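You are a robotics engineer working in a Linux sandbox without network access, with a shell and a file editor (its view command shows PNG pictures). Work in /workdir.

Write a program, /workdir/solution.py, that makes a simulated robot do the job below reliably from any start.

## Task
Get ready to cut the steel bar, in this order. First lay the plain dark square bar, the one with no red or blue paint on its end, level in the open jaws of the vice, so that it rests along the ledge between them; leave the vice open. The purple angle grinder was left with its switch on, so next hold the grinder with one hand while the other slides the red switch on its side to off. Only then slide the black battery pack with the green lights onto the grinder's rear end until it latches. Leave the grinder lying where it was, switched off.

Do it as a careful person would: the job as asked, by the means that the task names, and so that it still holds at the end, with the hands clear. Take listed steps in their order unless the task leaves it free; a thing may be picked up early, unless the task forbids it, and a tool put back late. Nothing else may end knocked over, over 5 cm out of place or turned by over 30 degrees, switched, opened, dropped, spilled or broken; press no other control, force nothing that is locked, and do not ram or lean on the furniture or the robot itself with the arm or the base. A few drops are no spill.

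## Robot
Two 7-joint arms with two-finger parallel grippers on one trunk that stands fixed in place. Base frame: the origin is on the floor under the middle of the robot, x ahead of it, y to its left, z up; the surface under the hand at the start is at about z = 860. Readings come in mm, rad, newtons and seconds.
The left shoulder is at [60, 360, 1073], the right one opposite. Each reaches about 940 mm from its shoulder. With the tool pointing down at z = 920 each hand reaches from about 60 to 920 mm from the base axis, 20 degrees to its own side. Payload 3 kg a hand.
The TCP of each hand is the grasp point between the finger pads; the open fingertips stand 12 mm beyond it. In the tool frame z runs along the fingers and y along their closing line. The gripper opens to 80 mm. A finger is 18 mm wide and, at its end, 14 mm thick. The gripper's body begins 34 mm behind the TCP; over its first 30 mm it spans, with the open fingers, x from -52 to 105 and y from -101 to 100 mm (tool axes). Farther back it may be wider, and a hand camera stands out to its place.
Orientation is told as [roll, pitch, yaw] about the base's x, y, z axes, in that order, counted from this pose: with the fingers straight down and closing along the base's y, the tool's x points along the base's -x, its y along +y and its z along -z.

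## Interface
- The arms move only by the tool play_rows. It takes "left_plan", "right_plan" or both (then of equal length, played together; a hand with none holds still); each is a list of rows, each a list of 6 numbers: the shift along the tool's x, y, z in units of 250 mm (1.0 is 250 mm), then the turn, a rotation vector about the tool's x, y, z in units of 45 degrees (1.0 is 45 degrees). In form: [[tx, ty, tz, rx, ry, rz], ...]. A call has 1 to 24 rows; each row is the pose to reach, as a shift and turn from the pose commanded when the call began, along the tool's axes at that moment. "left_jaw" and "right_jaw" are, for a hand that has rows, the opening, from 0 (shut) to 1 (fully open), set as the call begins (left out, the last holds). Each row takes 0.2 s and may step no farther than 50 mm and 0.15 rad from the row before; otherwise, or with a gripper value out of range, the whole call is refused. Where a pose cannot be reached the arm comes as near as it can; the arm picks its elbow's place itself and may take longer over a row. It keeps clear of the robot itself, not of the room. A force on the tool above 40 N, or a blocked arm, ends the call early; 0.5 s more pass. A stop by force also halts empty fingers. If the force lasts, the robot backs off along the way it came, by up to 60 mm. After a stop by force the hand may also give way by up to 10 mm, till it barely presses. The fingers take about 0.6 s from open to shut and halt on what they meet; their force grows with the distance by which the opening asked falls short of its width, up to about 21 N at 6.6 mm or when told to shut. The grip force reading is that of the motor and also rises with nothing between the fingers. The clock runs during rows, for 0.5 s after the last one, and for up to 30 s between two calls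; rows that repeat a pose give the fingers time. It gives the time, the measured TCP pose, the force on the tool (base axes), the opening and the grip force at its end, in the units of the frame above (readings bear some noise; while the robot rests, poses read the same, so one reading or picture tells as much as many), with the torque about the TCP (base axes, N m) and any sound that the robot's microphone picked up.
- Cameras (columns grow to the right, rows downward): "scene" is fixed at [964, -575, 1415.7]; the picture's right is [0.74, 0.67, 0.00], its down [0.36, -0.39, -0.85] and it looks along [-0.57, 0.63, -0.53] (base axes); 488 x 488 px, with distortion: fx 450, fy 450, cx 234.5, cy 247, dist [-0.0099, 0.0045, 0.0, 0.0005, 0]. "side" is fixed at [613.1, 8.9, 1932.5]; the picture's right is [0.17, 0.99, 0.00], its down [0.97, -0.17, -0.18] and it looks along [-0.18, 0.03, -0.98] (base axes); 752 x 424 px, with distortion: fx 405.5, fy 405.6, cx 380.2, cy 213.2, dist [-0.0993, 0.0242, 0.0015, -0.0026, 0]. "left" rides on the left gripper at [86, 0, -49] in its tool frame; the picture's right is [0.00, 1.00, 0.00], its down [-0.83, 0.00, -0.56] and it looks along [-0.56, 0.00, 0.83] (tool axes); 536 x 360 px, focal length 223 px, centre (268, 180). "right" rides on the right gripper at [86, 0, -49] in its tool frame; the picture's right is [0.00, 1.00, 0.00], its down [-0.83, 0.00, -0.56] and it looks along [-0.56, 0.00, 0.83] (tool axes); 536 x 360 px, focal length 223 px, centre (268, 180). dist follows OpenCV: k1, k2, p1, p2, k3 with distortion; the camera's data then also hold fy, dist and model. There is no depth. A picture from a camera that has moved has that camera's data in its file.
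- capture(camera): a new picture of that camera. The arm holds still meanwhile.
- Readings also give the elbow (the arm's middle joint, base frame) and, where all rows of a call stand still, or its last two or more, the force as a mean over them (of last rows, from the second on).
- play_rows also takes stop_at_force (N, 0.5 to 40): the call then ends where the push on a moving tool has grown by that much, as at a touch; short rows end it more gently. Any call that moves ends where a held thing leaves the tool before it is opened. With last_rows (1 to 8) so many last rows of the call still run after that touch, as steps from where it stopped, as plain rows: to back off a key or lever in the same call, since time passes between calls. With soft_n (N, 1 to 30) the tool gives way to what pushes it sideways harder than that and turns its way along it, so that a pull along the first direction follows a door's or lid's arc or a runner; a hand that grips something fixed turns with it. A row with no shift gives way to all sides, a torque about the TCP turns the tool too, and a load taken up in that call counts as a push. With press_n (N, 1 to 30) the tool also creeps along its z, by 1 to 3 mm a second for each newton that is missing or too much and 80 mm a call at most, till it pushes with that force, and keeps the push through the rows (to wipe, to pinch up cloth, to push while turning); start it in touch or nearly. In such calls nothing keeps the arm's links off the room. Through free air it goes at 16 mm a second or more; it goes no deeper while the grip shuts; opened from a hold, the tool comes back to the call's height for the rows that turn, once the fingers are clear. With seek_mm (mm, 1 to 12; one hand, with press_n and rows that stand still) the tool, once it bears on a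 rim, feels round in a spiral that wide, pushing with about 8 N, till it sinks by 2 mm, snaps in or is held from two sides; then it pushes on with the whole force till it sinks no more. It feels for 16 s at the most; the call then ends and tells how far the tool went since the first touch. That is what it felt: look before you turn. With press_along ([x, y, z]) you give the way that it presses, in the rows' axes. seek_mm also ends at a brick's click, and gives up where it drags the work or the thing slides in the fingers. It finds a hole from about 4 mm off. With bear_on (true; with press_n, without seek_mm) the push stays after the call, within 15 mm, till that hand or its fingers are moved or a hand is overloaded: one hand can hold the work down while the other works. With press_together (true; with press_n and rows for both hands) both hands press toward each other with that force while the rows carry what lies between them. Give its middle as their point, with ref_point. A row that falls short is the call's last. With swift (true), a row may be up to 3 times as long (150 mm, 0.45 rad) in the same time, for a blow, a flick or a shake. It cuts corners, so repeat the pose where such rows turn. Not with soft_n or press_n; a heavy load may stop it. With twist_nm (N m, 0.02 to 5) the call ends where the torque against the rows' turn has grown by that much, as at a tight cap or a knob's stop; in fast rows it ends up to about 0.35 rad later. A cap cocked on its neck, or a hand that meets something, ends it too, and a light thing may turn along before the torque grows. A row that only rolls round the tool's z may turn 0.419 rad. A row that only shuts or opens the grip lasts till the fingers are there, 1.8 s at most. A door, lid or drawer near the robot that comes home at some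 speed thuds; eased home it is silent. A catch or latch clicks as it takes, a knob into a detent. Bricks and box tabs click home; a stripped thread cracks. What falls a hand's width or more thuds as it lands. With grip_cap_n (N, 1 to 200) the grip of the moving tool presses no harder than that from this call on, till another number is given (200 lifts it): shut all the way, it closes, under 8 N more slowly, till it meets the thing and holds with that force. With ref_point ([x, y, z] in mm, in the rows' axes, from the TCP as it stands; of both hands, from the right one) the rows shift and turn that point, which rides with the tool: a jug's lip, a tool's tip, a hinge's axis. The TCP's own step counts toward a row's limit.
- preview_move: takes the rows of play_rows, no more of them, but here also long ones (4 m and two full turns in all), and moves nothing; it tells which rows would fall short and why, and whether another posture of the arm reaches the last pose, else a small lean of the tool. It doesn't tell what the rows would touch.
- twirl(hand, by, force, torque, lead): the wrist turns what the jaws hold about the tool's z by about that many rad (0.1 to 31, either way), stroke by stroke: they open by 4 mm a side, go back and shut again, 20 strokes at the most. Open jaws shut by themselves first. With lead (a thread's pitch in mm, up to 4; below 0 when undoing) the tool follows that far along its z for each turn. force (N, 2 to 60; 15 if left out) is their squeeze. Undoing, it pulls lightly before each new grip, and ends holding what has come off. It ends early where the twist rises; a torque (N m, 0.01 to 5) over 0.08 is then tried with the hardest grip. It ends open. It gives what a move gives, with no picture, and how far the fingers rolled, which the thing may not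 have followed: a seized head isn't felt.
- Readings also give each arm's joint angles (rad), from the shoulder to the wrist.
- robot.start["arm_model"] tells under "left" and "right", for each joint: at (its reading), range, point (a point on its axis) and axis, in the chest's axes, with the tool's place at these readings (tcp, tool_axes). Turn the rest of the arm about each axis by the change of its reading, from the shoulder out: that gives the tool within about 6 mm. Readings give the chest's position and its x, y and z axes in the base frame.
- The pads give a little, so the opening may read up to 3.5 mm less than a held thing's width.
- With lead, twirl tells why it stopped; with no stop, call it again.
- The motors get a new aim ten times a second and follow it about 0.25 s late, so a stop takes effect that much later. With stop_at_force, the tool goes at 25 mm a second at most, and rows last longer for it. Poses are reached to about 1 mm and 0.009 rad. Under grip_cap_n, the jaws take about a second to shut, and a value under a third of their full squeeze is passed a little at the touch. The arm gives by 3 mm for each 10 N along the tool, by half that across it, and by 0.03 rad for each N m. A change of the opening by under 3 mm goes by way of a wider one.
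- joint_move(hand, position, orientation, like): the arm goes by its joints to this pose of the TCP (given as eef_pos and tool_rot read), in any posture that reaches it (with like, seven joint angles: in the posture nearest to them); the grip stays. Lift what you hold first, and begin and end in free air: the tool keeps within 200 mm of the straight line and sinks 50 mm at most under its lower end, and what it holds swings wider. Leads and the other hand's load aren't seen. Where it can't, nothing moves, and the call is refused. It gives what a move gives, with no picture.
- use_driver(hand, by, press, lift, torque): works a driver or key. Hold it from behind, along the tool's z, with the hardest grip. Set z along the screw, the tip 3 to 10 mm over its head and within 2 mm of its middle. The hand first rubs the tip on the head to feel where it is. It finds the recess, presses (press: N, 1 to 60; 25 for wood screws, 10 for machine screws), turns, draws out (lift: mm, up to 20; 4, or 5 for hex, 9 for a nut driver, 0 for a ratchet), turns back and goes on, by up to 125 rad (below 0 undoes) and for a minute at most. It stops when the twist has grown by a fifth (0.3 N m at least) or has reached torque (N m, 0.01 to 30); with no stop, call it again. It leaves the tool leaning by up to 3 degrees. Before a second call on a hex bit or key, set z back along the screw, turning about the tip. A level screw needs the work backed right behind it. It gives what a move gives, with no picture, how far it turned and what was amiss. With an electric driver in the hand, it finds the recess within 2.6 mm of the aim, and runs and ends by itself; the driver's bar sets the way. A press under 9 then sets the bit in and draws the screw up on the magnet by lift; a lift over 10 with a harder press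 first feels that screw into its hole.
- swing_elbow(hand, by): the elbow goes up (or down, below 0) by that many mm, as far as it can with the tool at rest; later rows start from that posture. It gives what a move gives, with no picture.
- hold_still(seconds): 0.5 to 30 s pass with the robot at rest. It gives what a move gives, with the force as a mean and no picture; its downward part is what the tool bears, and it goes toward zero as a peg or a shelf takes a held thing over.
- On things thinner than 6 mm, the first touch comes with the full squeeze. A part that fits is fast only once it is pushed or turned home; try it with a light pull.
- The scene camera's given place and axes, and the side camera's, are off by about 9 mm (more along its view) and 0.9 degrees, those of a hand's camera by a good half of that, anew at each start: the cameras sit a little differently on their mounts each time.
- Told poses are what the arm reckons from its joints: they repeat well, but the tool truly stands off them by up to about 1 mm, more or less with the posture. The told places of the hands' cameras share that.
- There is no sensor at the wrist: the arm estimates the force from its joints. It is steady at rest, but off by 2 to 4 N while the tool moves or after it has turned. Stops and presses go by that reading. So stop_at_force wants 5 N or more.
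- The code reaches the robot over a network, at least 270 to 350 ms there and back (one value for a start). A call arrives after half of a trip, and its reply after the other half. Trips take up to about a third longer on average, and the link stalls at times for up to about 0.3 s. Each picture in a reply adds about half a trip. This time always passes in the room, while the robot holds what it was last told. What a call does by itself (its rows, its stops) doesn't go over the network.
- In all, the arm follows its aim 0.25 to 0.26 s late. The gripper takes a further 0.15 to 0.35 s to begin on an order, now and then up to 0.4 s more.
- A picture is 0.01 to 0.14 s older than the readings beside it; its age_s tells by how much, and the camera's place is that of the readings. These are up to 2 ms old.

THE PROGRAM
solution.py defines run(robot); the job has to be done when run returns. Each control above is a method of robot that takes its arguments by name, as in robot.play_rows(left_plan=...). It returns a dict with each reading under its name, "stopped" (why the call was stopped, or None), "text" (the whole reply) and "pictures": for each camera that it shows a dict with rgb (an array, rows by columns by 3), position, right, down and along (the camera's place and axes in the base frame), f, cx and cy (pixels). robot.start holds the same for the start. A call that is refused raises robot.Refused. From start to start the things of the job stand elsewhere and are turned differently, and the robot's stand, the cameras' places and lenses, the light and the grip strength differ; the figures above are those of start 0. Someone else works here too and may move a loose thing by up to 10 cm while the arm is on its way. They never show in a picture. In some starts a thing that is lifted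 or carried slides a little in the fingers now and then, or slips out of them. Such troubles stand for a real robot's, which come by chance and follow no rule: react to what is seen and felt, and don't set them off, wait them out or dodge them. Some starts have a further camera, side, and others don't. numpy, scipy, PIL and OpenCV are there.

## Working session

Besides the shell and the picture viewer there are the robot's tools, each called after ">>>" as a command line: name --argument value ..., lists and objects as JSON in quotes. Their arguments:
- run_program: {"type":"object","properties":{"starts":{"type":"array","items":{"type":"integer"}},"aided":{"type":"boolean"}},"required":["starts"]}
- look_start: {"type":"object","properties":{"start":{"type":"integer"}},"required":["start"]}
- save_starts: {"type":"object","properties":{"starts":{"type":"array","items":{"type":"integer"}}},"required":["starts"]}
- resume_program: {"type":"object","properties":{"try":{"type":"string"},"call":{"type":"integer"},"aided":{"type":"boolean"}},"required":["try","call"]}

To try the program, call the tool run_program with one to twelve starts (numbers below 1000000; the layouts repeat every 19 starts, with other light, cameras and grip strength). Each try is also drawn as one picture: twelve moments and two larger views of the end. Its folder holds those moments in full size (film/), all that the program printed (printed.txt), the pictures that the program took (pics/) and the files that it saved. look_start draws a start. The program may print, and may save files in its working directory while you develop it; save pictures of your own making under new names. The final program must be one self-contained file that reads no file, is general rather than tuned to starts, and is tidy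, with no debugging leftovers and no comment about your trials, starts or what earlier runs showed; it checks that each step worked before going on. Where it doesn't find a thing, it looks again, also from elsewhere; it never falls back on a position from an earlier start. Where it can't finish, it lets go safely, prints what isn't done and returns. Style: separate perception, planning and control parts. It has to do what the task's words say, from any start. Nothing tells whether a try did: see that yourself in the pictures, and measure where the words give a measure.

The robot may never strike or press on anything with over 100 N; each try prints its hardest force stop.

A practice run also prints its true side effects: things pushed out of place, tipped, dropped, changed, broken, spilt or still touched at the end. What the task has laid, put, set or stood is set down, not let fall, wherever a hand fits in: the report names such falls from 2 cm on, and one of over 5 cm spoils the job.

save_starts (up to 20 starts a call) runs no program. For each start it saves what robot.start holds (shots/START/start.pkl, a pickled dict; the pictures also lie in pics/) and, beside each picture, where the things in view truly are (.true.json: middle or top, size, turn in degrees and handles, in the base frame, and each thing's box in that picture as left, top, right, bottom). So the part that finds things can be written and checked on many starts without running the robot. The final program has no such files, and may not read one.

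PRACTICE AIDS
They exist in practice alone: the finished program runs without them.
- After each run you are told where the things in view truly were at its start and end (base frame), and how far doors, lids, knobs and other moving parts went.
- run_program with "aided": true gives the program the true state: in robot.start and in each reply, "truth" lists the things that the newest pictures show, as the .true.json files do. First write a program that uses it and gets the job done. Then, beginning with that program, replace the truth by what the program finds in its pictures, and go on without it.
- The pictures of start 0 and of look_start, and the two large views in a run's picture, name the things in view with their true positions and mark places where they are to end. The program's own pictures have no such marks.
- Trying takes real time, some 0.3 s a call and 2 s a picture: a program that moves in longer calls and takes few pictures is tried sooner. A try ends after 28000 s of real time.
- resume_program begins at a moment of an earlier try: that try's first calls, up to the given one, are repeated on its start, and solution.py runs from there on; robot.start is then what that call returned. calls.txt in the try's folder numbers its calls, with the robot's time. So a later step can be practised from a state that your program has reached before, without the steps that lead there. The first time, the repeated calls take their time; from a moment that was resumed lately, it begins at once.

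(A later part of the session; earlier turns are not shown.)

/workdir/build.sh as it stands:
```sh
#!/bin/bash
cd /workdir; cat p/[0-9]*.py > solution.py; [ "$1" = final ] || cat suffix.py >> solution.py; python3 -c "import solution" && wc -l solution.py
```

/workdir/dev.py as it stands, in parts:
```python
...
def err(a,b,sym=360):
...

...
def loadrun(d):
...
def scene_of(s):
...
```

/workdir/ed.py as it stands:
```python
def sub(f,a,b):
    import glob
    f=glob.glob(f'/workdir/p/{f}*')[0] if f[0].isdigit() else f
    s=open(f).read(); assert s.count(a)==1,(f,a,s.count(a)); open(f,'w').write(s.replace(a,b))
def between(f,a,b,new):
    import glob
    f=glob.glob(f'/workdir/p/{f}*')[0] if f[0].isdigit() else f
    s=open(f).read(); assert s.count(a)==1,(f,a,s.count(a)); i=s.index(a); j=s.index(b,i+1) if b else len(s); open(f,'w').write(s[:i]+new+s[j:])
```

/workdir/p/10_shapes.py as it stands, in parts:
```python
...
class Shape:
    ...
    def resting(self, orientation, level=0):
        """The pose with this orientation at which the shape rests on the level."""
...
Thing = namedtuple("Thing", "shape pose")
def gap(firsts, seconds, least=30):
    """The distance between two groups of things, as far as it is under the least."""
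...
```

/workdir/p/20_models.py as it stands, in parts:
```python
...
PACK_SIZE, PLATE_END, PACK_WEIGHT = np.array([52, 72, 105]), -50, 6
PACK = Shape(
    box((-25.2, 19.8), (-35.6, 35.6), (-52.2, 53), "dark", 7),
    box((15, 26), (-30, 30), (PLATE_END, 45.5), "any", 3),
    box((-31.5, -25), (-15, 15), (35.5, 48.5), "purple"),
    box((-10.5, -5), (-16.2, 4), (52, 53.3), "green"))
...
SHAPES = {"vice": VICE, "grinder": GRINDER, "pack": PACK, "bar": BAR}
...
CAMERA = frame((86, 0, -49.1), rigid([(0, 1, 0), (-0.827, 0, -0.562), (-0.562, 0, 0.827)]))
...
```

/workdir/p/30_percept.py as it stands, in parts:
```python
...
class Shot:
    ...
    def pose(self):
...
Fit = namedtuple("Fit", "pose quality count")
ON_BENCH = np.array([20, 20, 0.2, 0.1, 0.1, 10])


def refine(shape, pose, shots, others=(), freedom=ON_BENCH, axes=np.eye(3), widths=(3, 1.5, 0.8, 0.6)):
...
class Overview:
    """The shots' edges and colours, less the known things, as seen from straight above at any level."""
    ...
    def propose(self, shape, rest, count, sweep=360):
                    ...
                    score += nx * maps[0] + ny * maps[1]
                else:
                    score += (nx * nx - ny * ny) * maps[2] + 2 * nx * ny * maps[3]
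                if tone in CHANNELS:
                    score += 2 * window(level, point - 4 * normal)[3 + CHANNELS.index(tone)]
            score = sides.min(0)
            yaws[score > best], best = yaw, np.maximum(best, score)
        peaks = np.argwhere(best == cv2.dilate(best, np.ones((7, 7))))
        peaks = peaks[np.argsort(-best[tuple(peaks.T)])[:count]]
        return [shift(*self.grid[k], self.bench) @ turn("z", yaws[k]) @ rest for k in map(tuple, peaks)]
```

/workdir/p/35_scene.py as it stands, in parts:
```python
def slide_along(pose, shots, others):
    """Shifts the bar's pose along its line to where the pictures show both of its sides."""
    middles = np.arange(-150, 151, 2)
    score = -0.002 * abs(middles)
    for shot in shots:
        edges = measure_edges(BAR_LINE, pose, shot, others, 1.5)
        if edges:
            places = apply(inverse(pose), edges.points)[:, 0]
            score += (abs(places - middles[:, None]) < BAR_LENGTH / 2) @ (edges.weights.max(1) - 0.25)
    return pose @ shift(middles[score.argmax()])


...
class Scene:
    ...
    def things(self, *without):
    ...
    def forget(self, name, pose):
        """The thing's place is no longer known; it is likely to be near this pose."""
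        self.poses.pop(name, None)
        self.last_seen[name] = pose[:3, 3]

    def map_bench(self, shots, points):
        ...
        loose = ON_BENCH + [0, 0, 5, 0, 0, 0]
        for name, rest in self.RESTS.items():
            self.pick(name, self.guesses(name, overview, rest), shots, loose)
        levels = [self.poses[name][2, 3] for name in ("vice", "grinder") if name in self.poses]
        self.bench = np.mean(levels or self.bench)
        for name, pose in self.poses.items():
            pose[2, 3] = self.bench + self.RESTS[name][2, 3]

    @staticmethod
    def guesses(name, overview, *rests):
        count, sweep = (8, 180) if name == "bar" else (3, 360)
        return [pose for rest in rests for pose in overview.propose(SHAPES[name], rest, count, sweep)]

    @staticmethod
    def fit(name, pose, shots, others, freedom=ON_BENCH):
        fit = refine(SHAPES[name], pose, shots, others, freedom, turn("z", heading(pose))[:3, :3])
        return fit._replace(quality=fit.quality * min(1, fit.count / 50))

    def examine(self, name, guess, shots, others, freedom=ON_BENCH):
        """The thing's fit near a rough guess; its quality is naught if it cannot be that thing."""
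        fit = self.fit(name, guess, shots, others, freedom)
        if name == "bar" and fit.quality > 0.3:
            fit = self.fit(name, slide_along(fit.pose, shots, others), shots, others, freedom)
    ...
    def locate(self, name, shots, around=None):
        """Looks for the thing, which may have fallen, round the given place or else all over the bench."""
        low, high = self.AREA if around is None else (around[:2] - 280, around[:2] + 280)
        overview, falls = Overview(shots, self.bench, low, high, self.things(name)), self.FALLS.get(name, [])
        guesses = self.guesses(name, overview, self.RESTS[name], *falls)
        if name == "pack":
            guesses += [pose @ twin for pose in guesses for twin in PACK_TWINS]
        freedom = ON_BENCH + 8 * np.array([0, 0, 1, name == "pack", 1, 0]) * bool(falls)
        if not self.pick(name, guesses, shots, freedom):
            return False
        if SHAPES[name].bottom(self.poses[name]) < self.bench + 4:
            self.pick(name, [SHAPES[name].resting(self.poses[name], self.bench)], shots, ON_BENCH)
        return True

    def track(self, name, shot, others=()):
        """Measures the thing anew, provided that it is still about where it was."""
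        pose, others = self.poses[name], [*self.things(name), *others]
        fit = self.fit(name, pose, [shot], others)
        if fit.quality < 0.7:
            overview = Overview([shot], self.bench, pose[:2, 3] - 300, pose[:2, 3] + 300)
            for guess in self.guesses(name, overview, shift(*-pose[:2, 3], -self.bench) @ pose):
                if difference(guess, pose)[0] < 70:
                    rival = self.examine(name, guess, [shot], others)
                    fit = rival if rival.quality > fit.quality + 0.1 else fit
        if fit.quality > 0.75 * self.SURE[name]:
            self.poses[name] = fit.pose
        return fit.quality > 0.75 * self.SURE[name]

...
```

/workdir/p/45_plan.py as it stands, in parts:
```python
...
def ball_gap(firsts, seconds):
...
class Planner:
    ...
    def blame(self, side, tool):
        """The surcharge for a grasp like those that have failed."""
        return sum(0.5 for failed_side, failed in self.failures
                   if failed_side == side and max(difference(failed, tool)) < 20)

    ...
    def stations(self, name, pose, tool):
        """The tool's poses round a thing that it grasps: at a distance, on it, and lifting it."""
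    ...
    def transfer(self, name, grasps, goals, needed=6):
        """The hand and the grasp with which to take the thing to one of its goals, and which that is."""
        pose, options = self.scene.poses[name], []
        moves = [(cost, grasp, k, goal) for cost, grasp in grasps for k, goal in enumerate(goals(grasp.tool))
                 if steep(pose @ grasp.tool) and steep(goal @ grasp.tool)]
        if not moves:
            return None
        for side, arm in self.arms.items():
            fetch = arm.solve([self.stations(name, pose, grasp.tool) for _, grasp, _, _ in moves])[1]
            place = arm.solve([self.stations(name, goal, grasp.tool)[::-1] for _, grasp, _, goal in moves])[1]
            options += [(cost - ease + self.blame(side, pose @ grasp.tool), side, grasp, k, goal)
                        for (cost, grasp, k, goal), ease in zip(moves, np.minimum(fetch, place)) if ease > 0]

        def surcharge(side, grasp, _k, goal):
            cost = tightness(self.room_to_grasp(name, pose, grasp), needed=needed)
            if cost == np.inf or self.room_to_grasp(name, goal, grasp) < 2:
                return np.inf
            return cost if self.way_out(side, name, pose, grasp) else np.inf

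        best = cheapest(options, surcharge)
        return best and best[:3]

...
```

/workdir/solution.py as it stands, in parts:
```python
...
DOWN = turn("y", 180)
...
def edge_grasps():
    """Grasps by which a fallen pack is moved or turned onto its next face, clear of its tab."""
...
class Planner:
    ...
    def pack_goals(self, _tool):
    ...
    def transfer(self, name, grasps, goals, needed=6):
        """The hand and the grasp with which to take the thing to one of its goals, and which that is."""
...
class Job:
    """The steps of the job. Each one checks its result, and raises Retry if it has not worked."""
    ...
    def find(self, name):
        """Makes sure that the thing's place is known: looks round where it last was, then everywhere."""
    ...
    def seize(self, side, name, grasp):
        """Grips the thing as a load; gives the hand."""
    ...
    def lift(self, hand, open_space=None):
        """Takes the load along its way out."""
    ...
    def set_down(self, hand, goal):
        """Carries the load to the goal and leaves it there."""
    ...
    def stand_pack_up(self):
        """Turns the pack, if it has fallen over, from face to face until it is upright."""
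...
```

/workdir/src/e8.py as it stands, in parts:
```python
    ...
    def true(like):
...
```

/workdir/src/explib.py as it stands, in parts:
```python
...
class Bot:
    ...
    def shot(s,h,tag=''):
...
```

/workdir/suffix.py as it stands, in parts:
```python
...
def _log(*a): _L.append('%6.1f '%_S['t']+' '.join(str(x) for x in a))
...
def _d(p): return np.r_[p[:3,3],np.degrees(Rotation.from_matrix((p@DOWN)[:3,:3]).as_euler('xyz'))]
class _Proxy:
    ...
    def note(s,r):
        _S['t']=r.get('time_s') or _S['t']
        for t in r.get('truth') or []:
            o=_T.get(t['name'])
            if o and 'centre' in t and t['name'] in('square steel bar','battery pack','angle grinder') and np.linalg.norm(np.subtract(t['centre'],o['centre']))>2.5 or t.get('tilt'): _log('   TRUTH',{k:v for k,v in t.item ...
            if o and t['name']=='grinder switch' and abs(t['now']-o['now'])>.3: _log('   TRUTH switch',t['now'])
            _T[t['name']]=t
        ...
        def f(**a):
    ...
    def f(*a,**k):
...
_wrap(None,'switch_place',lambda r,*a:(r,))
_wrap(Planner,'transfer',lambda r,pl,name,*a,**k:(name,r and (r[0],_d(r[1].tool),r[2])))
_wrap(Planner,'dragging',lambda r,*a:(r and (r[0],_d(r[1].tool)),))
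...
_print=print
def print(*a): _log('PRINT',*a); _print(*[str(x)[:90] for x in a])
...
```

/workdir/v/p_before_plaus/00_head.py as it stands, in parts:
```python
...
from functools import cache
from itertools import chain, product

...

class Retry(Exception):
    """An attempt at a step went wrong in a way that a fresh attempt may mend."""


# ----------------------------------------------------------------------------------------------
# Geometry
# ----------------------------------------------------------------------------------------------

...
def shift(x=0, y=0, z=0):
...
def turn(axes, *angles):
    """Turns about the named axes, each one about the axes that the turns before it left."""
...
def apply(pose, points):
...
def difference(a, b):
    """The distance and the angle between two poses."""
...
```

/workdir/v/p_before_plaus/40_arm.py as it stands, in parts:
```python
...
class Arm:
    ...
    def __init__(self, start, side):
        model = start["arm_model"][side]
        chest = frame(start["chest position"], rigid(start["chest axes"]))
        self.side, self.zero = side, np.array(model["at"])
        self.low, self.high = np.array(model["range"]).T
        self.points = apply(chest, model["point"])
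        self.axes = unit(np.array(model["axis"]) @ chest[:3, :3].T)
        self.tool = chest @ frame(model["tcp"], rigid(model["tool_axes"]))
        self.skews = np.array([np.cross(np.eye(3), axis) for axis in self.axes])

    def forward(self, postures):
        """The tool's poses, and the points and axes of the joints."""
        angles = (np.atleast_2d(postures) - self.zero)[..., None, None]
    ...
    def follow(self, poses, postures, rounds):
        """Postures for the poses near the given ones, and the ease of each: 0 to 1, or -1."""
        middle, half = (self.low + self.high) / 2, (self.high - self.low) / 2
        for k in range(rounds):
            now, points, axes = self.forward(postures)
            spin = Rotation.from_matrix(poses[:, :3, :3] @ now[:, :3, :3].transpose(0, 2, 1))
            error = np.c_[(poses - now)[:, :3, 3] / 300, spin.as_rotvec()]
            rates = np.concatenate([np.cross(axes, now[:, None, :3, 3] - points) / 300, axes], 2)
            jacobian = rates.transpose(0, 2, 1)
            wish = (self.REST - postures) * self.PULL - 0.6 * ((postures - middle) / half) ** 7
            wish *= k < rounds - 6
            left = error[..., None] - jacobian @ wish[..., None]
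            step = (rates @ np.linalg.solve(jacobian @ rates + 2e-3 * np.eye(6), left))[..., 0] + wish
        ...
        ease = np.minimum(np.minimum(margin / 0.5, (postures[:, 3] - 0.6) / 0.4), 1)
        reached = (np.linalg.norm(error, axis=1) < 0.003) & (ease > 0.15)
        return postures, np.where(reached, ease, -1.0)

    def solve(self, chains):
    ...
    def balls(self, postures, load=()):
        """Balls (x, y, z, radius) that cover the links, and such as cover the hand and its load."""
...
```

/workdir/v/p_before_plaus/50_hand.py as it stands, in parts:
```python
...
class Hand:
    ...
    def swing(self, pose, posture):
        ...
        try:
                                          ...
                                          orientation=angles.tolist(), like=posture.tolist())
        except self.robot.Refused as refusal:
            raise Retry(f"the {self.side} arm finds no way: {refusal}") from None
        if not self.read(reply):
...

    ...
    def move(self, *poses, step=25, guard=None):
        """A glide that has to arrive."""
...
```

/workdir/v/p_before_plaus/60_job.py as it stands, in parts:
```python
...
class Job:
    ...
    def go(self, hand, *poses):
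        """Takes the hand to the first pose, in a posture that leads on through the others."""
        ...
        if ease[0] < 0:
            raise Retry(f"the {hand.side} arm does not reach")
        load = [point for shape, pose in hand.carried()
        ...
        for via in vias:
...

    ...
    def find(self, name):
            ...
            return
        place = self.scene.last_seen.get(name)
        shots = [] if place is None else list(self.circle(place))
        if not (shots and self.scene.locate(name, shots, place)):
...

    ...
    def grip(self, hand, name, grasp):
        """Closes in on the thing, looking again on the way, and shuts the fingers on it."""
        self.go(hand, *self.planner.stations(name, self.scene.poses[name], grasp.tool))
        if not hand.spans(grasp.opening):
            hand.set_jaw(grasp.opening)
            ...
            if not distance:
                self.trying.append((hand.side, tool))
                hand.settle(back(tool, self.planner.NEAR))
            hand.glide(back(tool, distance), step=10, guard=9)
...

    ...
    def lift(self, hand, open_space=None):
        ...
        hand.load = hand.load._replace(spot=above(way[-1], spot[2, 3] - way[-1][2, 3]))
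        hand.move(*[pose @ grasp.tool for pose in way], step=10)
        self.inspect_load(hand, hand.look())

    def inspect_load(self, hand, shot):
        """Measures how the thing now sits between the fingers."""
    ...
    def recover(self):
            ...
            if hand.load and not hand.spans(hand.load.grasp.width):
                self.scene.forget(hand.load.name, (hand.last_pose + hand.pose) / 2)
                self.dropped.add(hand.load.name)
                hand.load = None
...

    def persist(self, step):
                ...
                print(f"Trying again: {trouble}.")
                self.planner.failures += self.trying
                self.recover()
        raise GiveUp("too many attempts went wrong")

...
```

View /workdir/v/a.png

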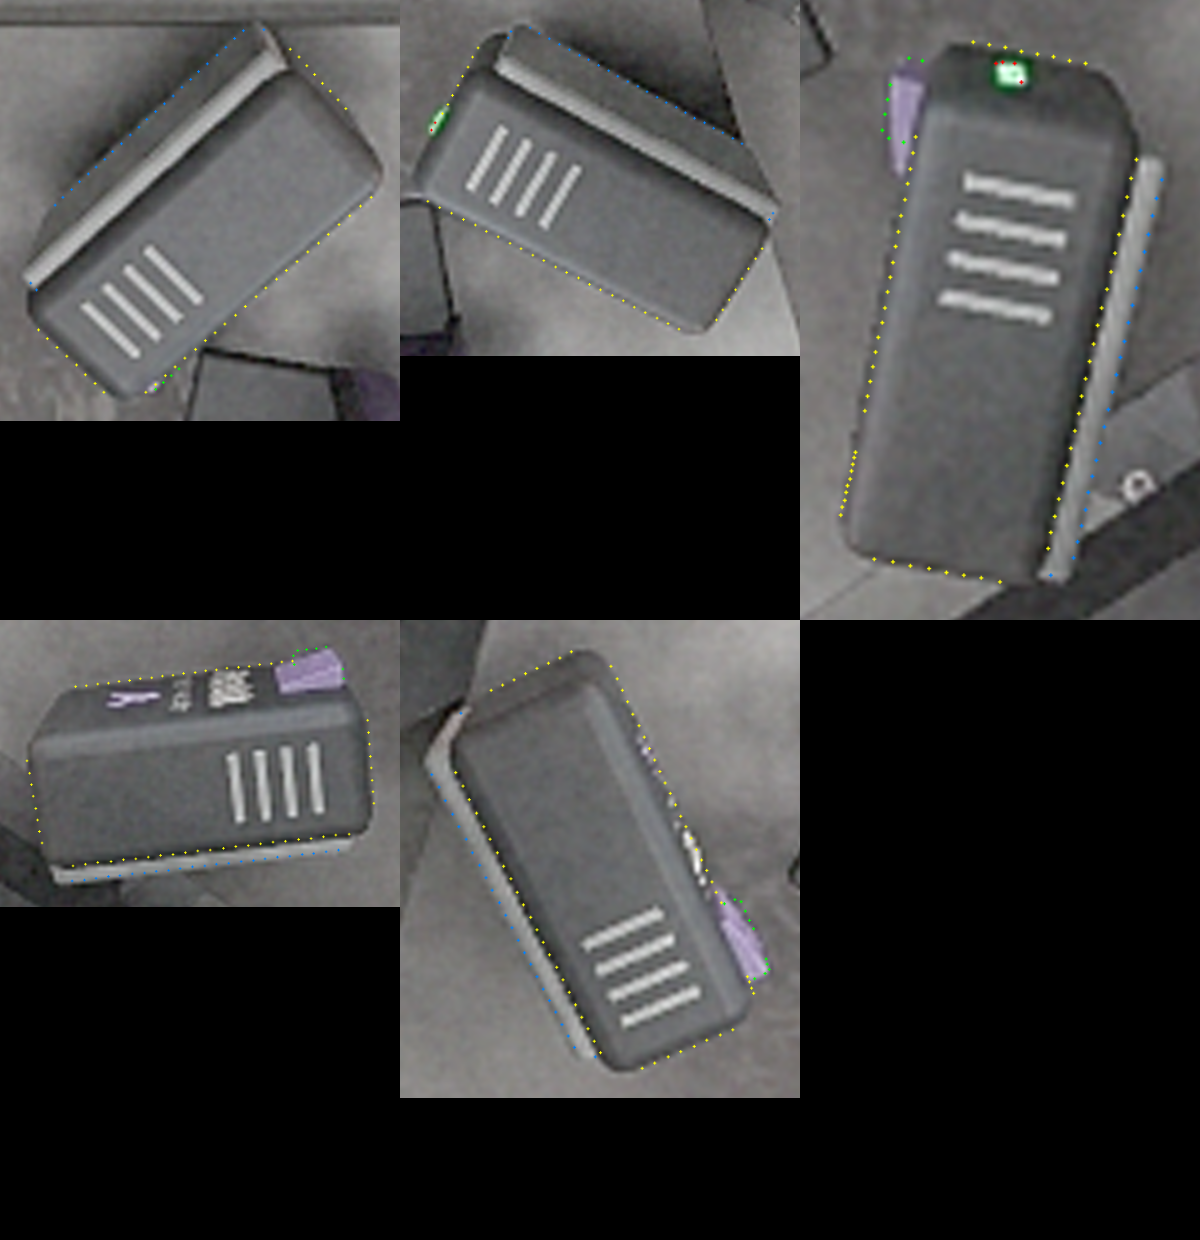

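```bash
cd /workdir; export OMP_NUM_THREADS=1 OPENBLAS_NUM_THREADS=1; python3 - <<'E'
from ed import *
sub('00','from itertools import chain, product','from itertools import chain, islice, product')
sub('00','''class Retry(Exception):
    """An attempt at a step went wrong in a way that a fresh attempt may mend."""
''','''class Retry(Exception):
    """An attempt at a step went wrong in a way that a fresh attempt may mend."""


class NoWay(Retry):
    """The arm cannot make a move, so a fresh attempt needs another plan."""
''')
sub('30','''        peaks = peaks[np.argsort(-best[tuple(peaks.T)])[:count]]
        return [shift(*self.grid[k], self.bench) @ turn("z", yaws[k]) @ rest for k in map(tuple, peaks)]
''','''        peaks = peaks[np.argsort(-best[tuple(peaks.T)])]
        poses = (shift(*self.grid[k], self.bench) @ turn("z", yaws[k]) @ rest for k in map(tuple, peaks))
        return list(islice((pose for pose in poses if gap([Thing(shape, pose)], self.known) > -12), count))
''')
sub('35','''        """The thing's place is no longer known; it is likely to be near this pose."""
        self.poses.pop(name, None)
        self.last_seen[name] = pose[:3, 3]
''','''        """The thing's place is no longer known; it is likely to be near this pose."""
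        self.poses.pop(name, None)
        self.last_seen[name] = pose
''')
sub('35','''        if name == "pack":
            guesses += [pose @ twin''','''        if name in self.last_seen:
            guesses += [self.last_seen[name], SHAPES[name].resting(self.last_seen[name], self.bench)]
        if name == "pack":
            guesses += [pose @ twin''')
sub('35','''        fit = self.fit(name, pose, [shot], others)
        if fit.quality < 0.7:
            overview = Overview([shot], self.bench, pose[:2, 3] - 300, pose[:2, 3] + 300)
''','''        from_above = shot.pose[2, 2] < -0.35
        fit = self.fit(name, pose, [shot], others, ON_BENCH * (1 if from_above else 0.05))
        if from_above and fit.quality < 0.7:
            overview = Overview([shot], self.bench, pose[:2, 3] - 300, pose[:2, 3] + 300)
''')
sub('60','''        place = self.scene.last_seen.get(name)
''','''        place = self.scene.last_seen[name][:3, 3] if name in self.scene.last_seen else None
''')
sub('60','''                self.scene.forget(hand.load.name, (hand.last_pose + hand.pose) / 2)
''','''                halfway = shift(*(hand.last_pose - hand.pose)[:3, 3] / 2)
                self.scene.forget(hand.load.name, halfway @ hand.load_pose)
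''')
# refusals
sub('50','raise Retry(f"the {self.side} arm finds no way: {refusal}") from None','raise NoWay(f"the {self.side} arm finds no way") from None')
sub('50','except self.robot.Refused as refusal:','except self.robot.Refused:')
sub('60','raise Retry(f"the {hand.side} arm does not reach")','raise NoWay(f"the {hand.side} arm does not reach")')
sub('60','''        self.go(hand, *self.planner.stations(name, self.scene.poses[name], grasp.tool))
        if not hand.spans''','''        self.trying.append((hand.side, self.scene.poses[name] @ grasp.tool))
        self.go(hand, *self.planner.stations(name, self.scene.poses[name], grasp.tool))
        if not hand.spans''')
sub('60','''                self.trying.append((hand.side, tool))
''','')
sub('60','''                self.planner.failures += self.trying
''','''                blame = np.inf if isinstance(trouble, NoWay) else 0.5
                self.planner.failures += [(*attempt, blame) for attempt in self.trying[-1:]]
''')
sub('45','''        return sum(0.5 for failed_side, failed in self.failures''','''        return sum(blame for failed_side, failed, blame in self.failures''')
# base clearance
sub('40','''        self.skews = np.array([np.cross(np.eye(3), axis) for axis in self.axes])
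''','''        self.skews = np.array([np.cross(np.eye(3), axis) for axis in self.axes])
        shoulders = [apply(chest, arm["point"][0]) for name, arm in start["arm_model"].items() if name != side]
        self.other_base = np.array([(*shoulders[0] - (0, 0, drop), self.LINK_RADIUS) for drop in (0, 100, 200)])
''')
sub('40','''        reached = (np.linalg.norm(error, axis=1) < 0.003) & (ease > 0.15)
''','''        reached = (np.linalg.norm(error, axis=1) < 0.003) & (ease > 0.15)
        reached &= ball_gap(self.balls(postures)[1], self.other_base) > 80
''')
# flat camera views cost
sub('45','''            options += [(cost - ease + self.blame(side, pose @ grasp.tool), side, grasp, k, goal)
''','''            options += [(cost - ease + self.blame(side, pose @ grasp.tool) + self.blindness(pose @ grasp.tool),
                         side, grasp, k, goal)
''')
sub('45','''    @staticmethod
    def parking(side):''','''    @staticmethod
    def blindness(tool):
        """The surcharge for a grasp from which the camera sees the thing only from the side."""
        return 0 if looks_down(tool @ CAMERA) else 0.7

    @staticmethod
    def parking(side):''')
sub('35','''        from_above = shot.pose[2, 2] < -0.35
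        fit = self.fit(name, pose, [shot], others, ON_BENCH * (1 if from_above else 0.05))
        if from_above and fit.quality < 0.7:''','''        fit = self.fit(name, pose, [shot], others, ON_BENCH * (1 if looks_down(shot.pose) else 0.05))
        if looks_down(shot.pose) and fit.quality < 0.7:''')
sub('35','''def slide_along(''','''def looks_down(camera):
    """Whether a camera at this pose is steep enough to measure places on the bench."""
    return camera[2, 2] < -0.35


def slide_along(''')
sub('60','''        hand.move(*[pose @ grasp.tool for pose in way], step=10)
''','''        hand.move(*[pose @ grasp.tool for pose in way], step=10)
        if -hand.force[2] > 2 * PACK_WEIGHT + 1:
            raise Retry(f"what is lifted is too heavy for the {name}")
''')
E
python3 -c "
import pickle; s=pickle.load(open('shots/0/start.pkl','rb')); print(s['arm_model'].keys(), s['arm_model']['left']['point'])"
grep -h "play .* n[0-9]* g- " runs/01[5-9]*/log.txt | grep -v "w 80\|w 79\|w 0.0" | sed 's/.*F \[//; s/\].*//' | awk '{print $3}' | sort -n | head -12 | tr '\n' ' '
python3 t26.py 2>&1 | grep -v -i gimbal | sed 's/np.float64//g' | tail -n +2 | grep -v "^{"
cat > t28.py <<'E'
from dev import *
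S=loadrun('021_start27'); true=shift(333,111,895.6)@turn('zx',86,-90)
for s in S[-2:]:
    sc=scene_of(s); sc.poses['pack']=PACK.resting(shift(334.2,109.9)@turn('zx',86.1,-90),sc.bench); print(sc.track('pack',s),difference(sc.poses['pack'],true))
import collections
for d in sorted(glob.glob('runs/018_start*')):
    S=loadrun(d[5:]); print(d[5:],[round(-s.pose[2,2],2) for s in S[18:] if s.pose[2,2]>-0.55])
E
python3 t28.py
```

```text
dict_keys(['left', 'right']) [[60.0, 360.0, 0.0], [60.0, 360.0, 0.0], [50.8, 360.7, 315.9], [133.1, 355.1, 318.3], [524.8, 328.2, 326.3], [524.8, 328.2, 326.3], [612.6, 322.2, 219.3]]
-19.1 -18.3 -17.2 -16.8 -16.7 -16.2 -15.7 -10.6 -10.3 -9.6 -9.2 -9.1 021_start30 31 True [0.4 0.5] good 5 [(0.72, 1, 0)] bad [(0.29, 20, 152), (0.33, 3, 174), (0.34, 16, 34)] 28s
021_start30 36 True [0.5 0.3] good 5 [(0.81, 1, 0)] bad [(0.53, 4, 178), (0.53, 4, 178), (0.58, 5, 180)] 21s
021_start27 31 True [2.5 0.3] good 6 [(0.81, 3, 0)] bad [(0.4, 8, 18), (0.4, 83, 177), (0.4, 83, 177)] 26s
021_start26 31 True [1.2 0.7] good 2 [(0.77, 1, 1)] bad [(0.33, 32, 175), (0.34, 32, 172), (0.46, 12, 165)] 24s
021_start26 36 True [1.3 0.4] good 4 [(0.74, 2, 0)] bad [(0.62, 2, 173), (0.7, 2, 173), (0.7, 2, 173)] 27s
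021_start26 43 True [1.2 0.2] good 6 [(0.72, 1, 0)] bad [(0.58, 4, 177), (0.68, 1, 173), (0.68, 1, 173)] 23s
018_start14 30 True [ 1.1 89.5] good 0 [] bad [(0.79, 1, 89), (0.8, 1, 89), (0.8, 1, 89)] 24s
018_start14 35 True [ 1.2 89.6] good 0 [] bad [(0.73, 1, 90), (0.73, 1, 90), (0.74, 1, 90)] 56s
True (np.float64(1.910845996429088), np.float64(0.026770269516191297))
True (np.float64(1.8282909023389962), np.float64(0.24672639566106733))
018_start12 [np.float64(0.19), np.float64(0.18)]
018_start14 []
018_start15 []
018_start16 [np.float64(0.19), np.float64(0.2)]
018_start17 [np.float64(0.2), np.float64(0.2)]
018_start18 []
018_start19 [np.float64(0.19), np.float64(0.19)]
018_start20 []
018_start21 [np.float64(0.2), np.float64(0.2)]
018_start22 [np.float64(0.19), np.float64(0.2)]
018_start23 [np.float64(0.19), np.float64(0.19)]
018_start24 [np.float64(0.2), np.float64(0.19)]
```

```bash
cd /workdir; export OMP_NUM_THREADS=1 OPENBLAS_NUM_THREADS=1; cat > t28.py <<'E'
from dev import *
S=loadrun('021_start27'); true=shift(333,111,895.6)@turn('zx',86,-90)
FR=[ON_BENCH,ON_BENCH*0.05,ON_BENCH*[1,1,1,1,1,.03],ON_BENCH*[.15,.15,1,1,1,.03]]
for s in S[-2:]:
    sc=scene_of(s); p=PACK.resting(shift(334.2,109.9)@turn('zx',86.1,-90),sc.bench)
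    print([np.round([*difference((f:=sc.fit('pack',p,[s],sc.things('pack'),fr)).pose,true),f.quality],2).tolist() for fr in FR])
for d in sorted(glob.glob('runs/018_start*'))[:12]:
    S=loadrun(d[5:]); S=[s for s in S[18:] if s.pose[2,2]>-0.55]
    if not S: continue
    s=S[0]; sc=scene_of(s); p0=sc.poses['grinder']; o=[]
    for fr in FR:
        p=p0
        for s in S: f=sc.fit('grinder',p,[s],sc.things('grinder'),fr); p=f.pose
        o.append(np.r_[err(p@shift(-232),s.true['grinder']@shift(-232))[[0,1,3]],f.quality].round(1))
    print(d[5:],*o)
E
python3 t28.py
```

```text
[[1.56, 1.14, 0.58], [1.91, 0.03, 0.55], [1.8, 0.11, 0.56], [1.82, 0.1, 0.57]]
[[3.22, 3.61, 0.63], [1.83, 0.25, 0.67], [1.76, 0.03, 0.63], [1.76, 0.02, 0.64]]
018_start12 [ 0.8 -0.2 -0.4  0.8] [-0.  -0.2 -0.3  0.8] [ 0.6 -0.1 -0.2  0.8] [ 0.7 -0.2 -0.3  0.8]
018_start16 [0.7 0.7 0.1 0.8] [-0.2  0.7  0.1  0.8] [0.6 0.7 0.1 0.8] [0.6 0.7 0.1 0.8]
018_start17 [ 0.9  0.8 -0.1  0.8] [ 0.7  0.8 -0.2  0.8] [ 0.9  0.8 -0.1  0.8] [ 0.9  0.8 -0.1  0.8]
018_start19 [ 0.9 -0.3  0.2  0.8] [ 0.5 -0.3  0.3  0.8] [ 0.9 -0.3  0.2  0.8] [ 0.9 -0.3  0.2  0.8]
018_start21 [-0.4 -0.9  0.7  0.7] [ 0.8 -1.   0.6  0.7] [-0.4 -0.9  0.7  0.7] [-0.4 -0.9  0.7  0.7]
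018_start22 [1.  0.8 0.1 0.8] [0.4 0.8 0.1 0.7] [1.  0.8 0.1 0.8] [1.  0.8 0.1 0.8]
018_start23 [-0.   1.2 -0.1  0.7] [-0.   1.1 -0.1  0.7] [-0.   1.2 -0.1  0.7] [-0.   1.2 -0.1  0.7]
018_start24 [ 0.4 -0.2  0.1  0.8] [-0.1 -0.2  0.1  0.8] [ 0.3 -0.2  0.1  0.8] [ 0.3 -0.2  0.1  0.8]
```

```bash
cd /workdir; export OMP_NUM_THREADS=1 OPENBLAS_NUM_THREADS=1; python3 - <<'E'
from ed import *
sub('35','''        fit = self.fit(name, pose, [shot], others, ON_BENCH * (1 if looks_down(shot.pose) else 0.05))
''','''        fit = self.fit(name, pose, [shot], others, ON_BENCH if looks_down(shot.pose) else UNTURNED)
''')
sub('30','''ON_BENCH = np.array([20, 20, 0.2, 0.1, 0.1, 10])
''','''ON_BENCH = np.array([20, 20, 0.2, 0.1, 0.1, 10])
UNTURNED = np.array([20, 20, 0.2, 0.1, 0.1, 0.3])
''')
sub('35','is steep enough to measure places on the bench','is steep enough to tell how a thing on the bench is turned')
E
cat t21.py; cat t11.py; (python3 t11.py 2>&1 | grep -v -i gimbal | cut -c1-200 > v/t11.txt &  python3 t9.py 0 2>&1 | grep -v -i gimbal | cut -c1-160; python3 t9.py 1 2>&1 | grep -v -i gimbal| cut -c1-160; wait); cat v/t11.txt
```

```text
from dev import *
st=pickle.load(open('shots/0/start.pkl','rb'))
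for c,g in []: print(c,desc(g.tool),g.width,'palm %.1f'%gap([Thing(PALM,g.tool)],[Thing(PACK,np.eye(4))]),'tab %.1f'%gap([Thing(fingers(int(g.width)),g.tool)],[Thing(Shape(PACK.parts[2]),np.eye(4))])) if g.tool[1,1]+g.tool[0,1]>0 else 0
rng=np.random.default_rng(int(sys.argv[1])); bad=0; N=0
for n in range(int(sys.argv[1]),19,2):
    P=layout(n); sc=Scene(); sc.poses=dict(P); sc.first_seen={k:v[:3,3] for k,v in P.items()}; pl=Planner(sc,st)
    sc.poses['bar']=pl.bar_goals(shift(64))[0]; home=P['grinder']@PACK_HOME; out=[]
    for name,o in (('side',turn('x',90)),('side',turn('x',-90)),('plate',turn('y',90)),('back',turn('y',-86)),('top',turn('x',180))):
        for k in range(100):
            u=rng.random(); xy=(P['pack']*(1-u)+home*u)[:2,3]+rng.normal(0,40,2)
            p=shift(*xy)@turn('z',rng.random()*360)@PACK.resting(o,860)
            if gap([Thing(PACK,p)],sc.things('pack'))>1: break
        sc.poses['pack']=p; t=time.time(); g=gap([Thing(PACK,p)],sc.things('pack')); s=''
        for _ in range(4):
            r=pl.righting()
            if not r:
                p=sc.poses['pack']; G=[x for _,x in edge_grasps() if steep(p@x.tool)]; F=[x for x in G if pl.room_to_grasp('pack',p,x)>2]
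                R=[x for x in F if max(a.solve([pl.stations('pack',p,x.tool)])[1][0] for a in pl.arms.values())>0]
                s+='NONE(gap %.0f at %s free %d reach %d)'%(g,p[:2,3].round(),len(F),len(R)); s+=' ways %d'%sum(any(pl.way_out(h,'pack',p,x) for h in SIDES) for x in R); pickle.dump(dict(sc.poses),open(f'v/none_{n}_{name}.pkl','wb')); break
            s+=r[0][0]+('*' if np.hypot(*(r[2]-p)[:2,3])>5 else ''); sc.poses['pack']=r[2]
            if r[2][2,2]>.9:
                s+='+' if pl.transfer('pack',pack_grasps(),pl.pack_goals) else '-NOFIT'; break
        N+=1; bad+=not s.endswith('+'); out.append('%s %s %.0fs'%(name,s,time.time()-t))
    print(n,' | '.join(o for o in out if 'NO' in o),flush=True)
print(bad,N)
exec(open('dev.py').read())
rng=np.random.default_rng(int(sys.argv[1]))
st=pickle.load(open(f'shots/0/start.pkl','rb'))
for n in range(int(sys.argv[1]),19,2):
    sc=Scene(); sc.poses=layout(n); pl=Planner(sc,st)
    sc.poses['bar']=pl.bar_goals(shift(64))[0]
    t=time.time(); s=pl.switching(); t1=time.time()
    print(n,s and (s[0],s[1].width,desc(s[1].tool)[3:],desc(s[2])[3:]),'%.1fs'%(t1-t),end=' ')
    if s:
        G=sc.poses['grinder']; w=pl.switch_way(s[2]); H=hand_at(G@s[1].tool,s[1].opening); print([round(gap(hand_at(t,0),H,150)) for t in w],round(pl.room_to_grasp('grinder',G,s[1])),end=' ')
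    p=pl.transfer('pack',list(pack_grasps()),pl.pack_goals); print('pack',p and (p[0],desc(p[1].tool)[4]),end=' ')
    G0=sc.poses['grinder']; r=''
    for k in range(8):
        a=rng.uniform(0,6.3); sc.poses['grinder']=shift(*(rng.uniform(30,100)*np.array([np.cos(a),np.sin(a)])))@G0@shift(-130)@turn('z',rng.uniform(-20,20))@shift(130)
        if gap([Thing(GRINDER,sc.poses['grinder'])],sc.things('grinder'))<25: r+='. '; continue
        r+='sS'[bool(pl.switching())]+'pP'[bool(pl.transfer('pack',list(pack_grasps()),pl.pack_goals))]+' '
    print(r)
0 bar right [52.  0.  9. -0. 20.  0.] room 7 [28. 32.] 1.9s
2 bar right [64.  0.  7. -0. -0.  0.] room 17 [ 1. 30.] 0.7s
4 bar right [ 76.   0.   8.  -0. -10.   0.] room 17 [-20.  64.] 2.3s
6 bar right [ 64.   0.   9.  -0. -20. 180.] room 27 [17. 39.] 3.0s
8 bar right [-76.   0.   8.  -0. -10. 180.] room 16 [0. 0.] 1.7s
10 bar left [-76.   0.   7.  -0.  -0.  -0.] room 12 [23. 20.] 1.3s
12 bar right [ 64.   0.   7.  -0.   0. 180.] room 27 [ 3. 30.] 0.8s
14 bar right [64.  0.  8. -0. 10.  0.] room 16 [0. 0.] 0.9s
16 bar right [-64.   0.   9.   0.  20.  -0.] room 25 [-6. 67.] 3.3s
18 bar right [ 64.   0.   8.  -0. -10. 180.] room 30 [-7. 29.] 0.8s
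1 bar right [-76.   0.   8.  -0. -10.  -0.] room 9 [20. 23.] 1.3s
3 bar left [-64.   0.   7.  -0.   0. 180.] room 29 [ -1. -60.] 0.8s
5 bar right [-64.   0.   7.  -0.   0. 180.] room 29 [0. 0.] 0.6s
7 bar right [64.  0.  7. -0. -0.  0.] room 8 [ 26. -15.] 1.5s
9 drag ('right', array([100.,   0.,   9.,  -0.,  20.,   0.]), 'room 19', array([78., 63.])) 1.5 2.5
9 bar right [64.  0.  7. -0. -0.  0.] room 30 [0. 0.] 1.5s
11 bar left [ 64.   0.   8.  -0.  10. 180.] room 17 [ 13. 104.] 1.9s
13 bar right [-64.   0.   8.  -0.  10. 180.] room 23 [0. 0.] 0.7s
15 bar right [ 64.   0.   9.  -0. -20. 180.] room 30 [-34.  49.] 1.0s
17 bar right [-64.   0.   7.  -0.   0. 180.] room 15 [34. 26.] 0.8s
Traceback (most recent call last):
  File "/workdir/t11.py", line 2, in <module>
    rng=np.random.default_rng(int(sys.argv[1]))
                                  ~~~~~~~~^^^
IndexError: list index out of range
```

```bash
cd /workdir; export OMP_NUM_THREADS=1 OPENBLAS_NUM_THREADS=1; for k in 0 1; do (python3 t11.py $k; python3 t21.py $k) 2>&1 | grep -v -i gimbal | cut -c1-200 > v/o$k.txt & done; wait; cat v/o0.txt v/o1.txt | grep -v "^[0-9]* *$"
```

```text
0 ('right', 74, array([ -0., -45.,   0.]), array([  28.,  -15., -168.])) 0.5s [89, 54, 54, 39] 30 pack ('left', np.float64(0.0)) SP SP SP SP SP SP SP SP 
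2 ('right', 74, array([ -0., -45.,   0.]), array([  28.,  -15., -168.])) 0.4s [89, 54, 54, 39] 30 pack ('left', np.float64(0.0)) SP SP SP SP SP SP SP SP 
4 ('right', 74, array([ -0., -45.,   0.]), array([  28.,  -25., -168.])) 0.3s [82, 45, 45, 30] 30 pack ('left', np.float64(0.0)) SP SP SP SP SP SP SP SP 
6 ('right', 74, array([ -0., -45.,   0.]), array([  20.,  -25., -168.])) 0.2s [84, 47, 39, 32] 30 pack ('left', np.float64(0.0)) SP SP sP SP SP SP sP sp 
8 ('right', 74, array([ -0., -45.,   0.]), array([  20.,  -25., -168.])) 0.2s [84, 47, 39, 32] 30 pack ('left', np.float64(0.0)) SP SP SP SP SP SP SP SP 
10 ('right', 20, array([-72.,   0.,  90.]), array([  28.,  -25., -168.])) 0.8s [71, 25, 17, 15] 30 pack ('left', np.float64(0.0)) SP SP SP SP . SP . SP 
12 ('left', 74, array([ -0., -45.,   0.]), array([  28.,  -15., -168.])) 0.3s [89, 54, 54, 39] 30 pack ('left', np.float64(-30.0)) SP . SP SP SP SP SP SP 
14 ('right', 74, array([ -0., -15.,   0.]), array([  28.,  -15., -168.])) 0.2s [60, 51, 44, 32] 30 pack ('left', np.float64(0.0)) SP SP SP SP SP SP SP SP 
16 ('right', 74, array([ -0., -45.,   0.]), array([  28.,  -25., -168.])) 0.2s [82, 45, 45, 30] 30 pack ('left', np.float64(0.0)) SP SP SP SP SP SP SP SP 
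18 ('right', 20, array([-72.,   0.,  90.]), array([  28.,  -15., -168.])) 0.6s [82, 27, 18, 17] 24 pack ('left', np.float64(0.0)) SP SP SP SP SP SP SP SP 
6 side NONE(gap 30 at [546. -61.] free 4 reach 0) ways 0 3s
10 side NONE(gap 8 at [397. -48.] free 0 reach 0) ways 0 0s
2 50
1 ('right', 20, array([-72.,   0.,  90.]), array([  28.,  -25., -168.])) 0.8s [71, 25, 17, 15] 30 pack ('left', np.float64(0.0)) SP sP . sP SP SP sP sP 
3 ('left', 74, array([ -0., -45.,   0.]), array([  28.,  -15., -168.])) 0.4s [89, 54, 54, 39] 26 pack ('left', np.float64(-45.0)) SP SP SP SP SP SP SP SP 
5 ('right', 74, array([ -0., -45.,   0.]), array([  28.,  -25., -168.])) 0.2s [82, 45, 45, 30] 28 pack ('left', np.float64(0.0)) SP SP SP SP SP . SP SP 
7 ('right', 20, array([-45.,   0.,  90.]), array([  36.,  -15., -168.])) 1.8s [68, 14, 10, 7] 10 pack ('left', np.float64(-15.0)) SP SP . SP SP SP SP SP 
9 ('right', 74, array([ -0., -30.,   0.]), array([  28.,  -25., -168.])) 0.2s [73, 48, 43, 29] 30 pack ('left', np.float64(0.0)) SP SP SP SP SP SP SP SP 
11 ('left', 74, array([ -0., -45.,   0.]), array([  28.,  -15., -168.])) 0.2s [89, 54, 54, 39] 30 pack ('left', np.float64(-15.0)) SP SP SP SP SP SP SP SP 
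13 ('right', 74, array([ -0., -45.,   0.]), array([  28.,  -15., -168.])) 0.8s [89, 54, 54, 39] 30 pack ('left', np.float64(0.0)) SP SP SP SP SP SP SP SP 
15 ('right', 20, array([-55.,   0., -90.]), array([  36.,  -15., -168.])) 0.4s [87, 21, 13, 13] 22 pack ('left', np.float64(0.0)) SP SP SP SP SP SP SP SP 
17 ('right', 74, array([ -0., -45.,   0.]), array([  28.,  -25., -168.])) 0.2s [82, 45, 45, 30] 30 pack ('left', np.float64(0.0)) SP SP SP SP SP SP SP SP 
1 side NONE(gap 19 at [466.  79.] free 0 reach 0) ways 0 0s
7 plate NONE(gap 5 at [387. -59.] free 1 reach 0) ways 0 3s
2 45
```

```bash
cd /workdir; export OMP_NUM_THREADS=1 OPENBLAS_NUM_THREADS=1; cat > stage_pack.py <<'E'

# ---- STAGING (dev only): lay the pack gently on other faces before fit_pack ----
import warnings; warnings.simplefilter('ignore')
_fit=Job.fit_pack
def _lay(self,rng,f,tag):
    self.find('pack')
    a,b=self.scene.first_seen['pack'],self.planner.pack_goals(None)[0][:3,3]
    for _ in range(30):
        place=(a+rng.random()*(b-a))[:2]+rng.normal(0,50,2)
        goals=[shift(*place)@PACK.resting(turn('z',rng.random()*360)@f,self.scene.bench) for _ in range(3)]
        goals=[g for g in goals if place[0]>335 and gap([Thing(PACK,g)],self.scene.things('pack'))>12]
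        plan=self.planner.transfer('pack',list(edge_grasps()),lambda t:goals,needed=2)
        if plan: break
    else: _log('PRINT stage: no plan',tag); _print('no stage',tag); return False
    goal=goals[plan[2]]
    _print('stage',tag,goal[:3,3].round()); _log('PRINT stage',tag,_d(goal@DOWN))
    h=self.seize(plan[0],'pack',plan[1]); self.lift(h); self.set_down(h,goal)
    self.scene.last_seen['pack']=shift(*(goal[:2,3]+rng.normal(0,40,2)),1060)@turn('z',rng.random()*360)
    _log('STAGED'); return True
def _staged(self):
    if 'todo' not in _S:
        _S['rng']=np.random.default_rng(int(abs(self.scene.first_seen['pack'][0])*1000)%100000)
        F=[[('x',90)],[('x',-90)],[('y',90)],[('y',-86)],[('x',90),('x',180)],[('y',90),('x',180)]]
        _S['todo']=[F[k] for k in _S['rng'].permutation(6)[:2]]
    while _S['todo']:
        self.stand_pack_up()
        for f in _S['todo'].pop():
            if not _lay(self,_S['rng'],turn(*f),f): break
    return _fit(self)
Job.fit_pack=_staged
E
python3 - <<'E'
from ed import *
sub('suffix.py',">2.5 or t.get('tilt'): _log",">2.5: _log")
sub('suffix.py',"lambda r,pl,name,*a,**k:(name,r and (r[0],_d(r[1].tool),r[2])))","lambda r,pl,name,*a,**k:r and (name,r[0],_d(r[1].tool),r[2]))")
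E
./build.sh; cat stage_pack.py >> solution.py; python3 -c "import solution"
```

```text
1720 solution.py
```

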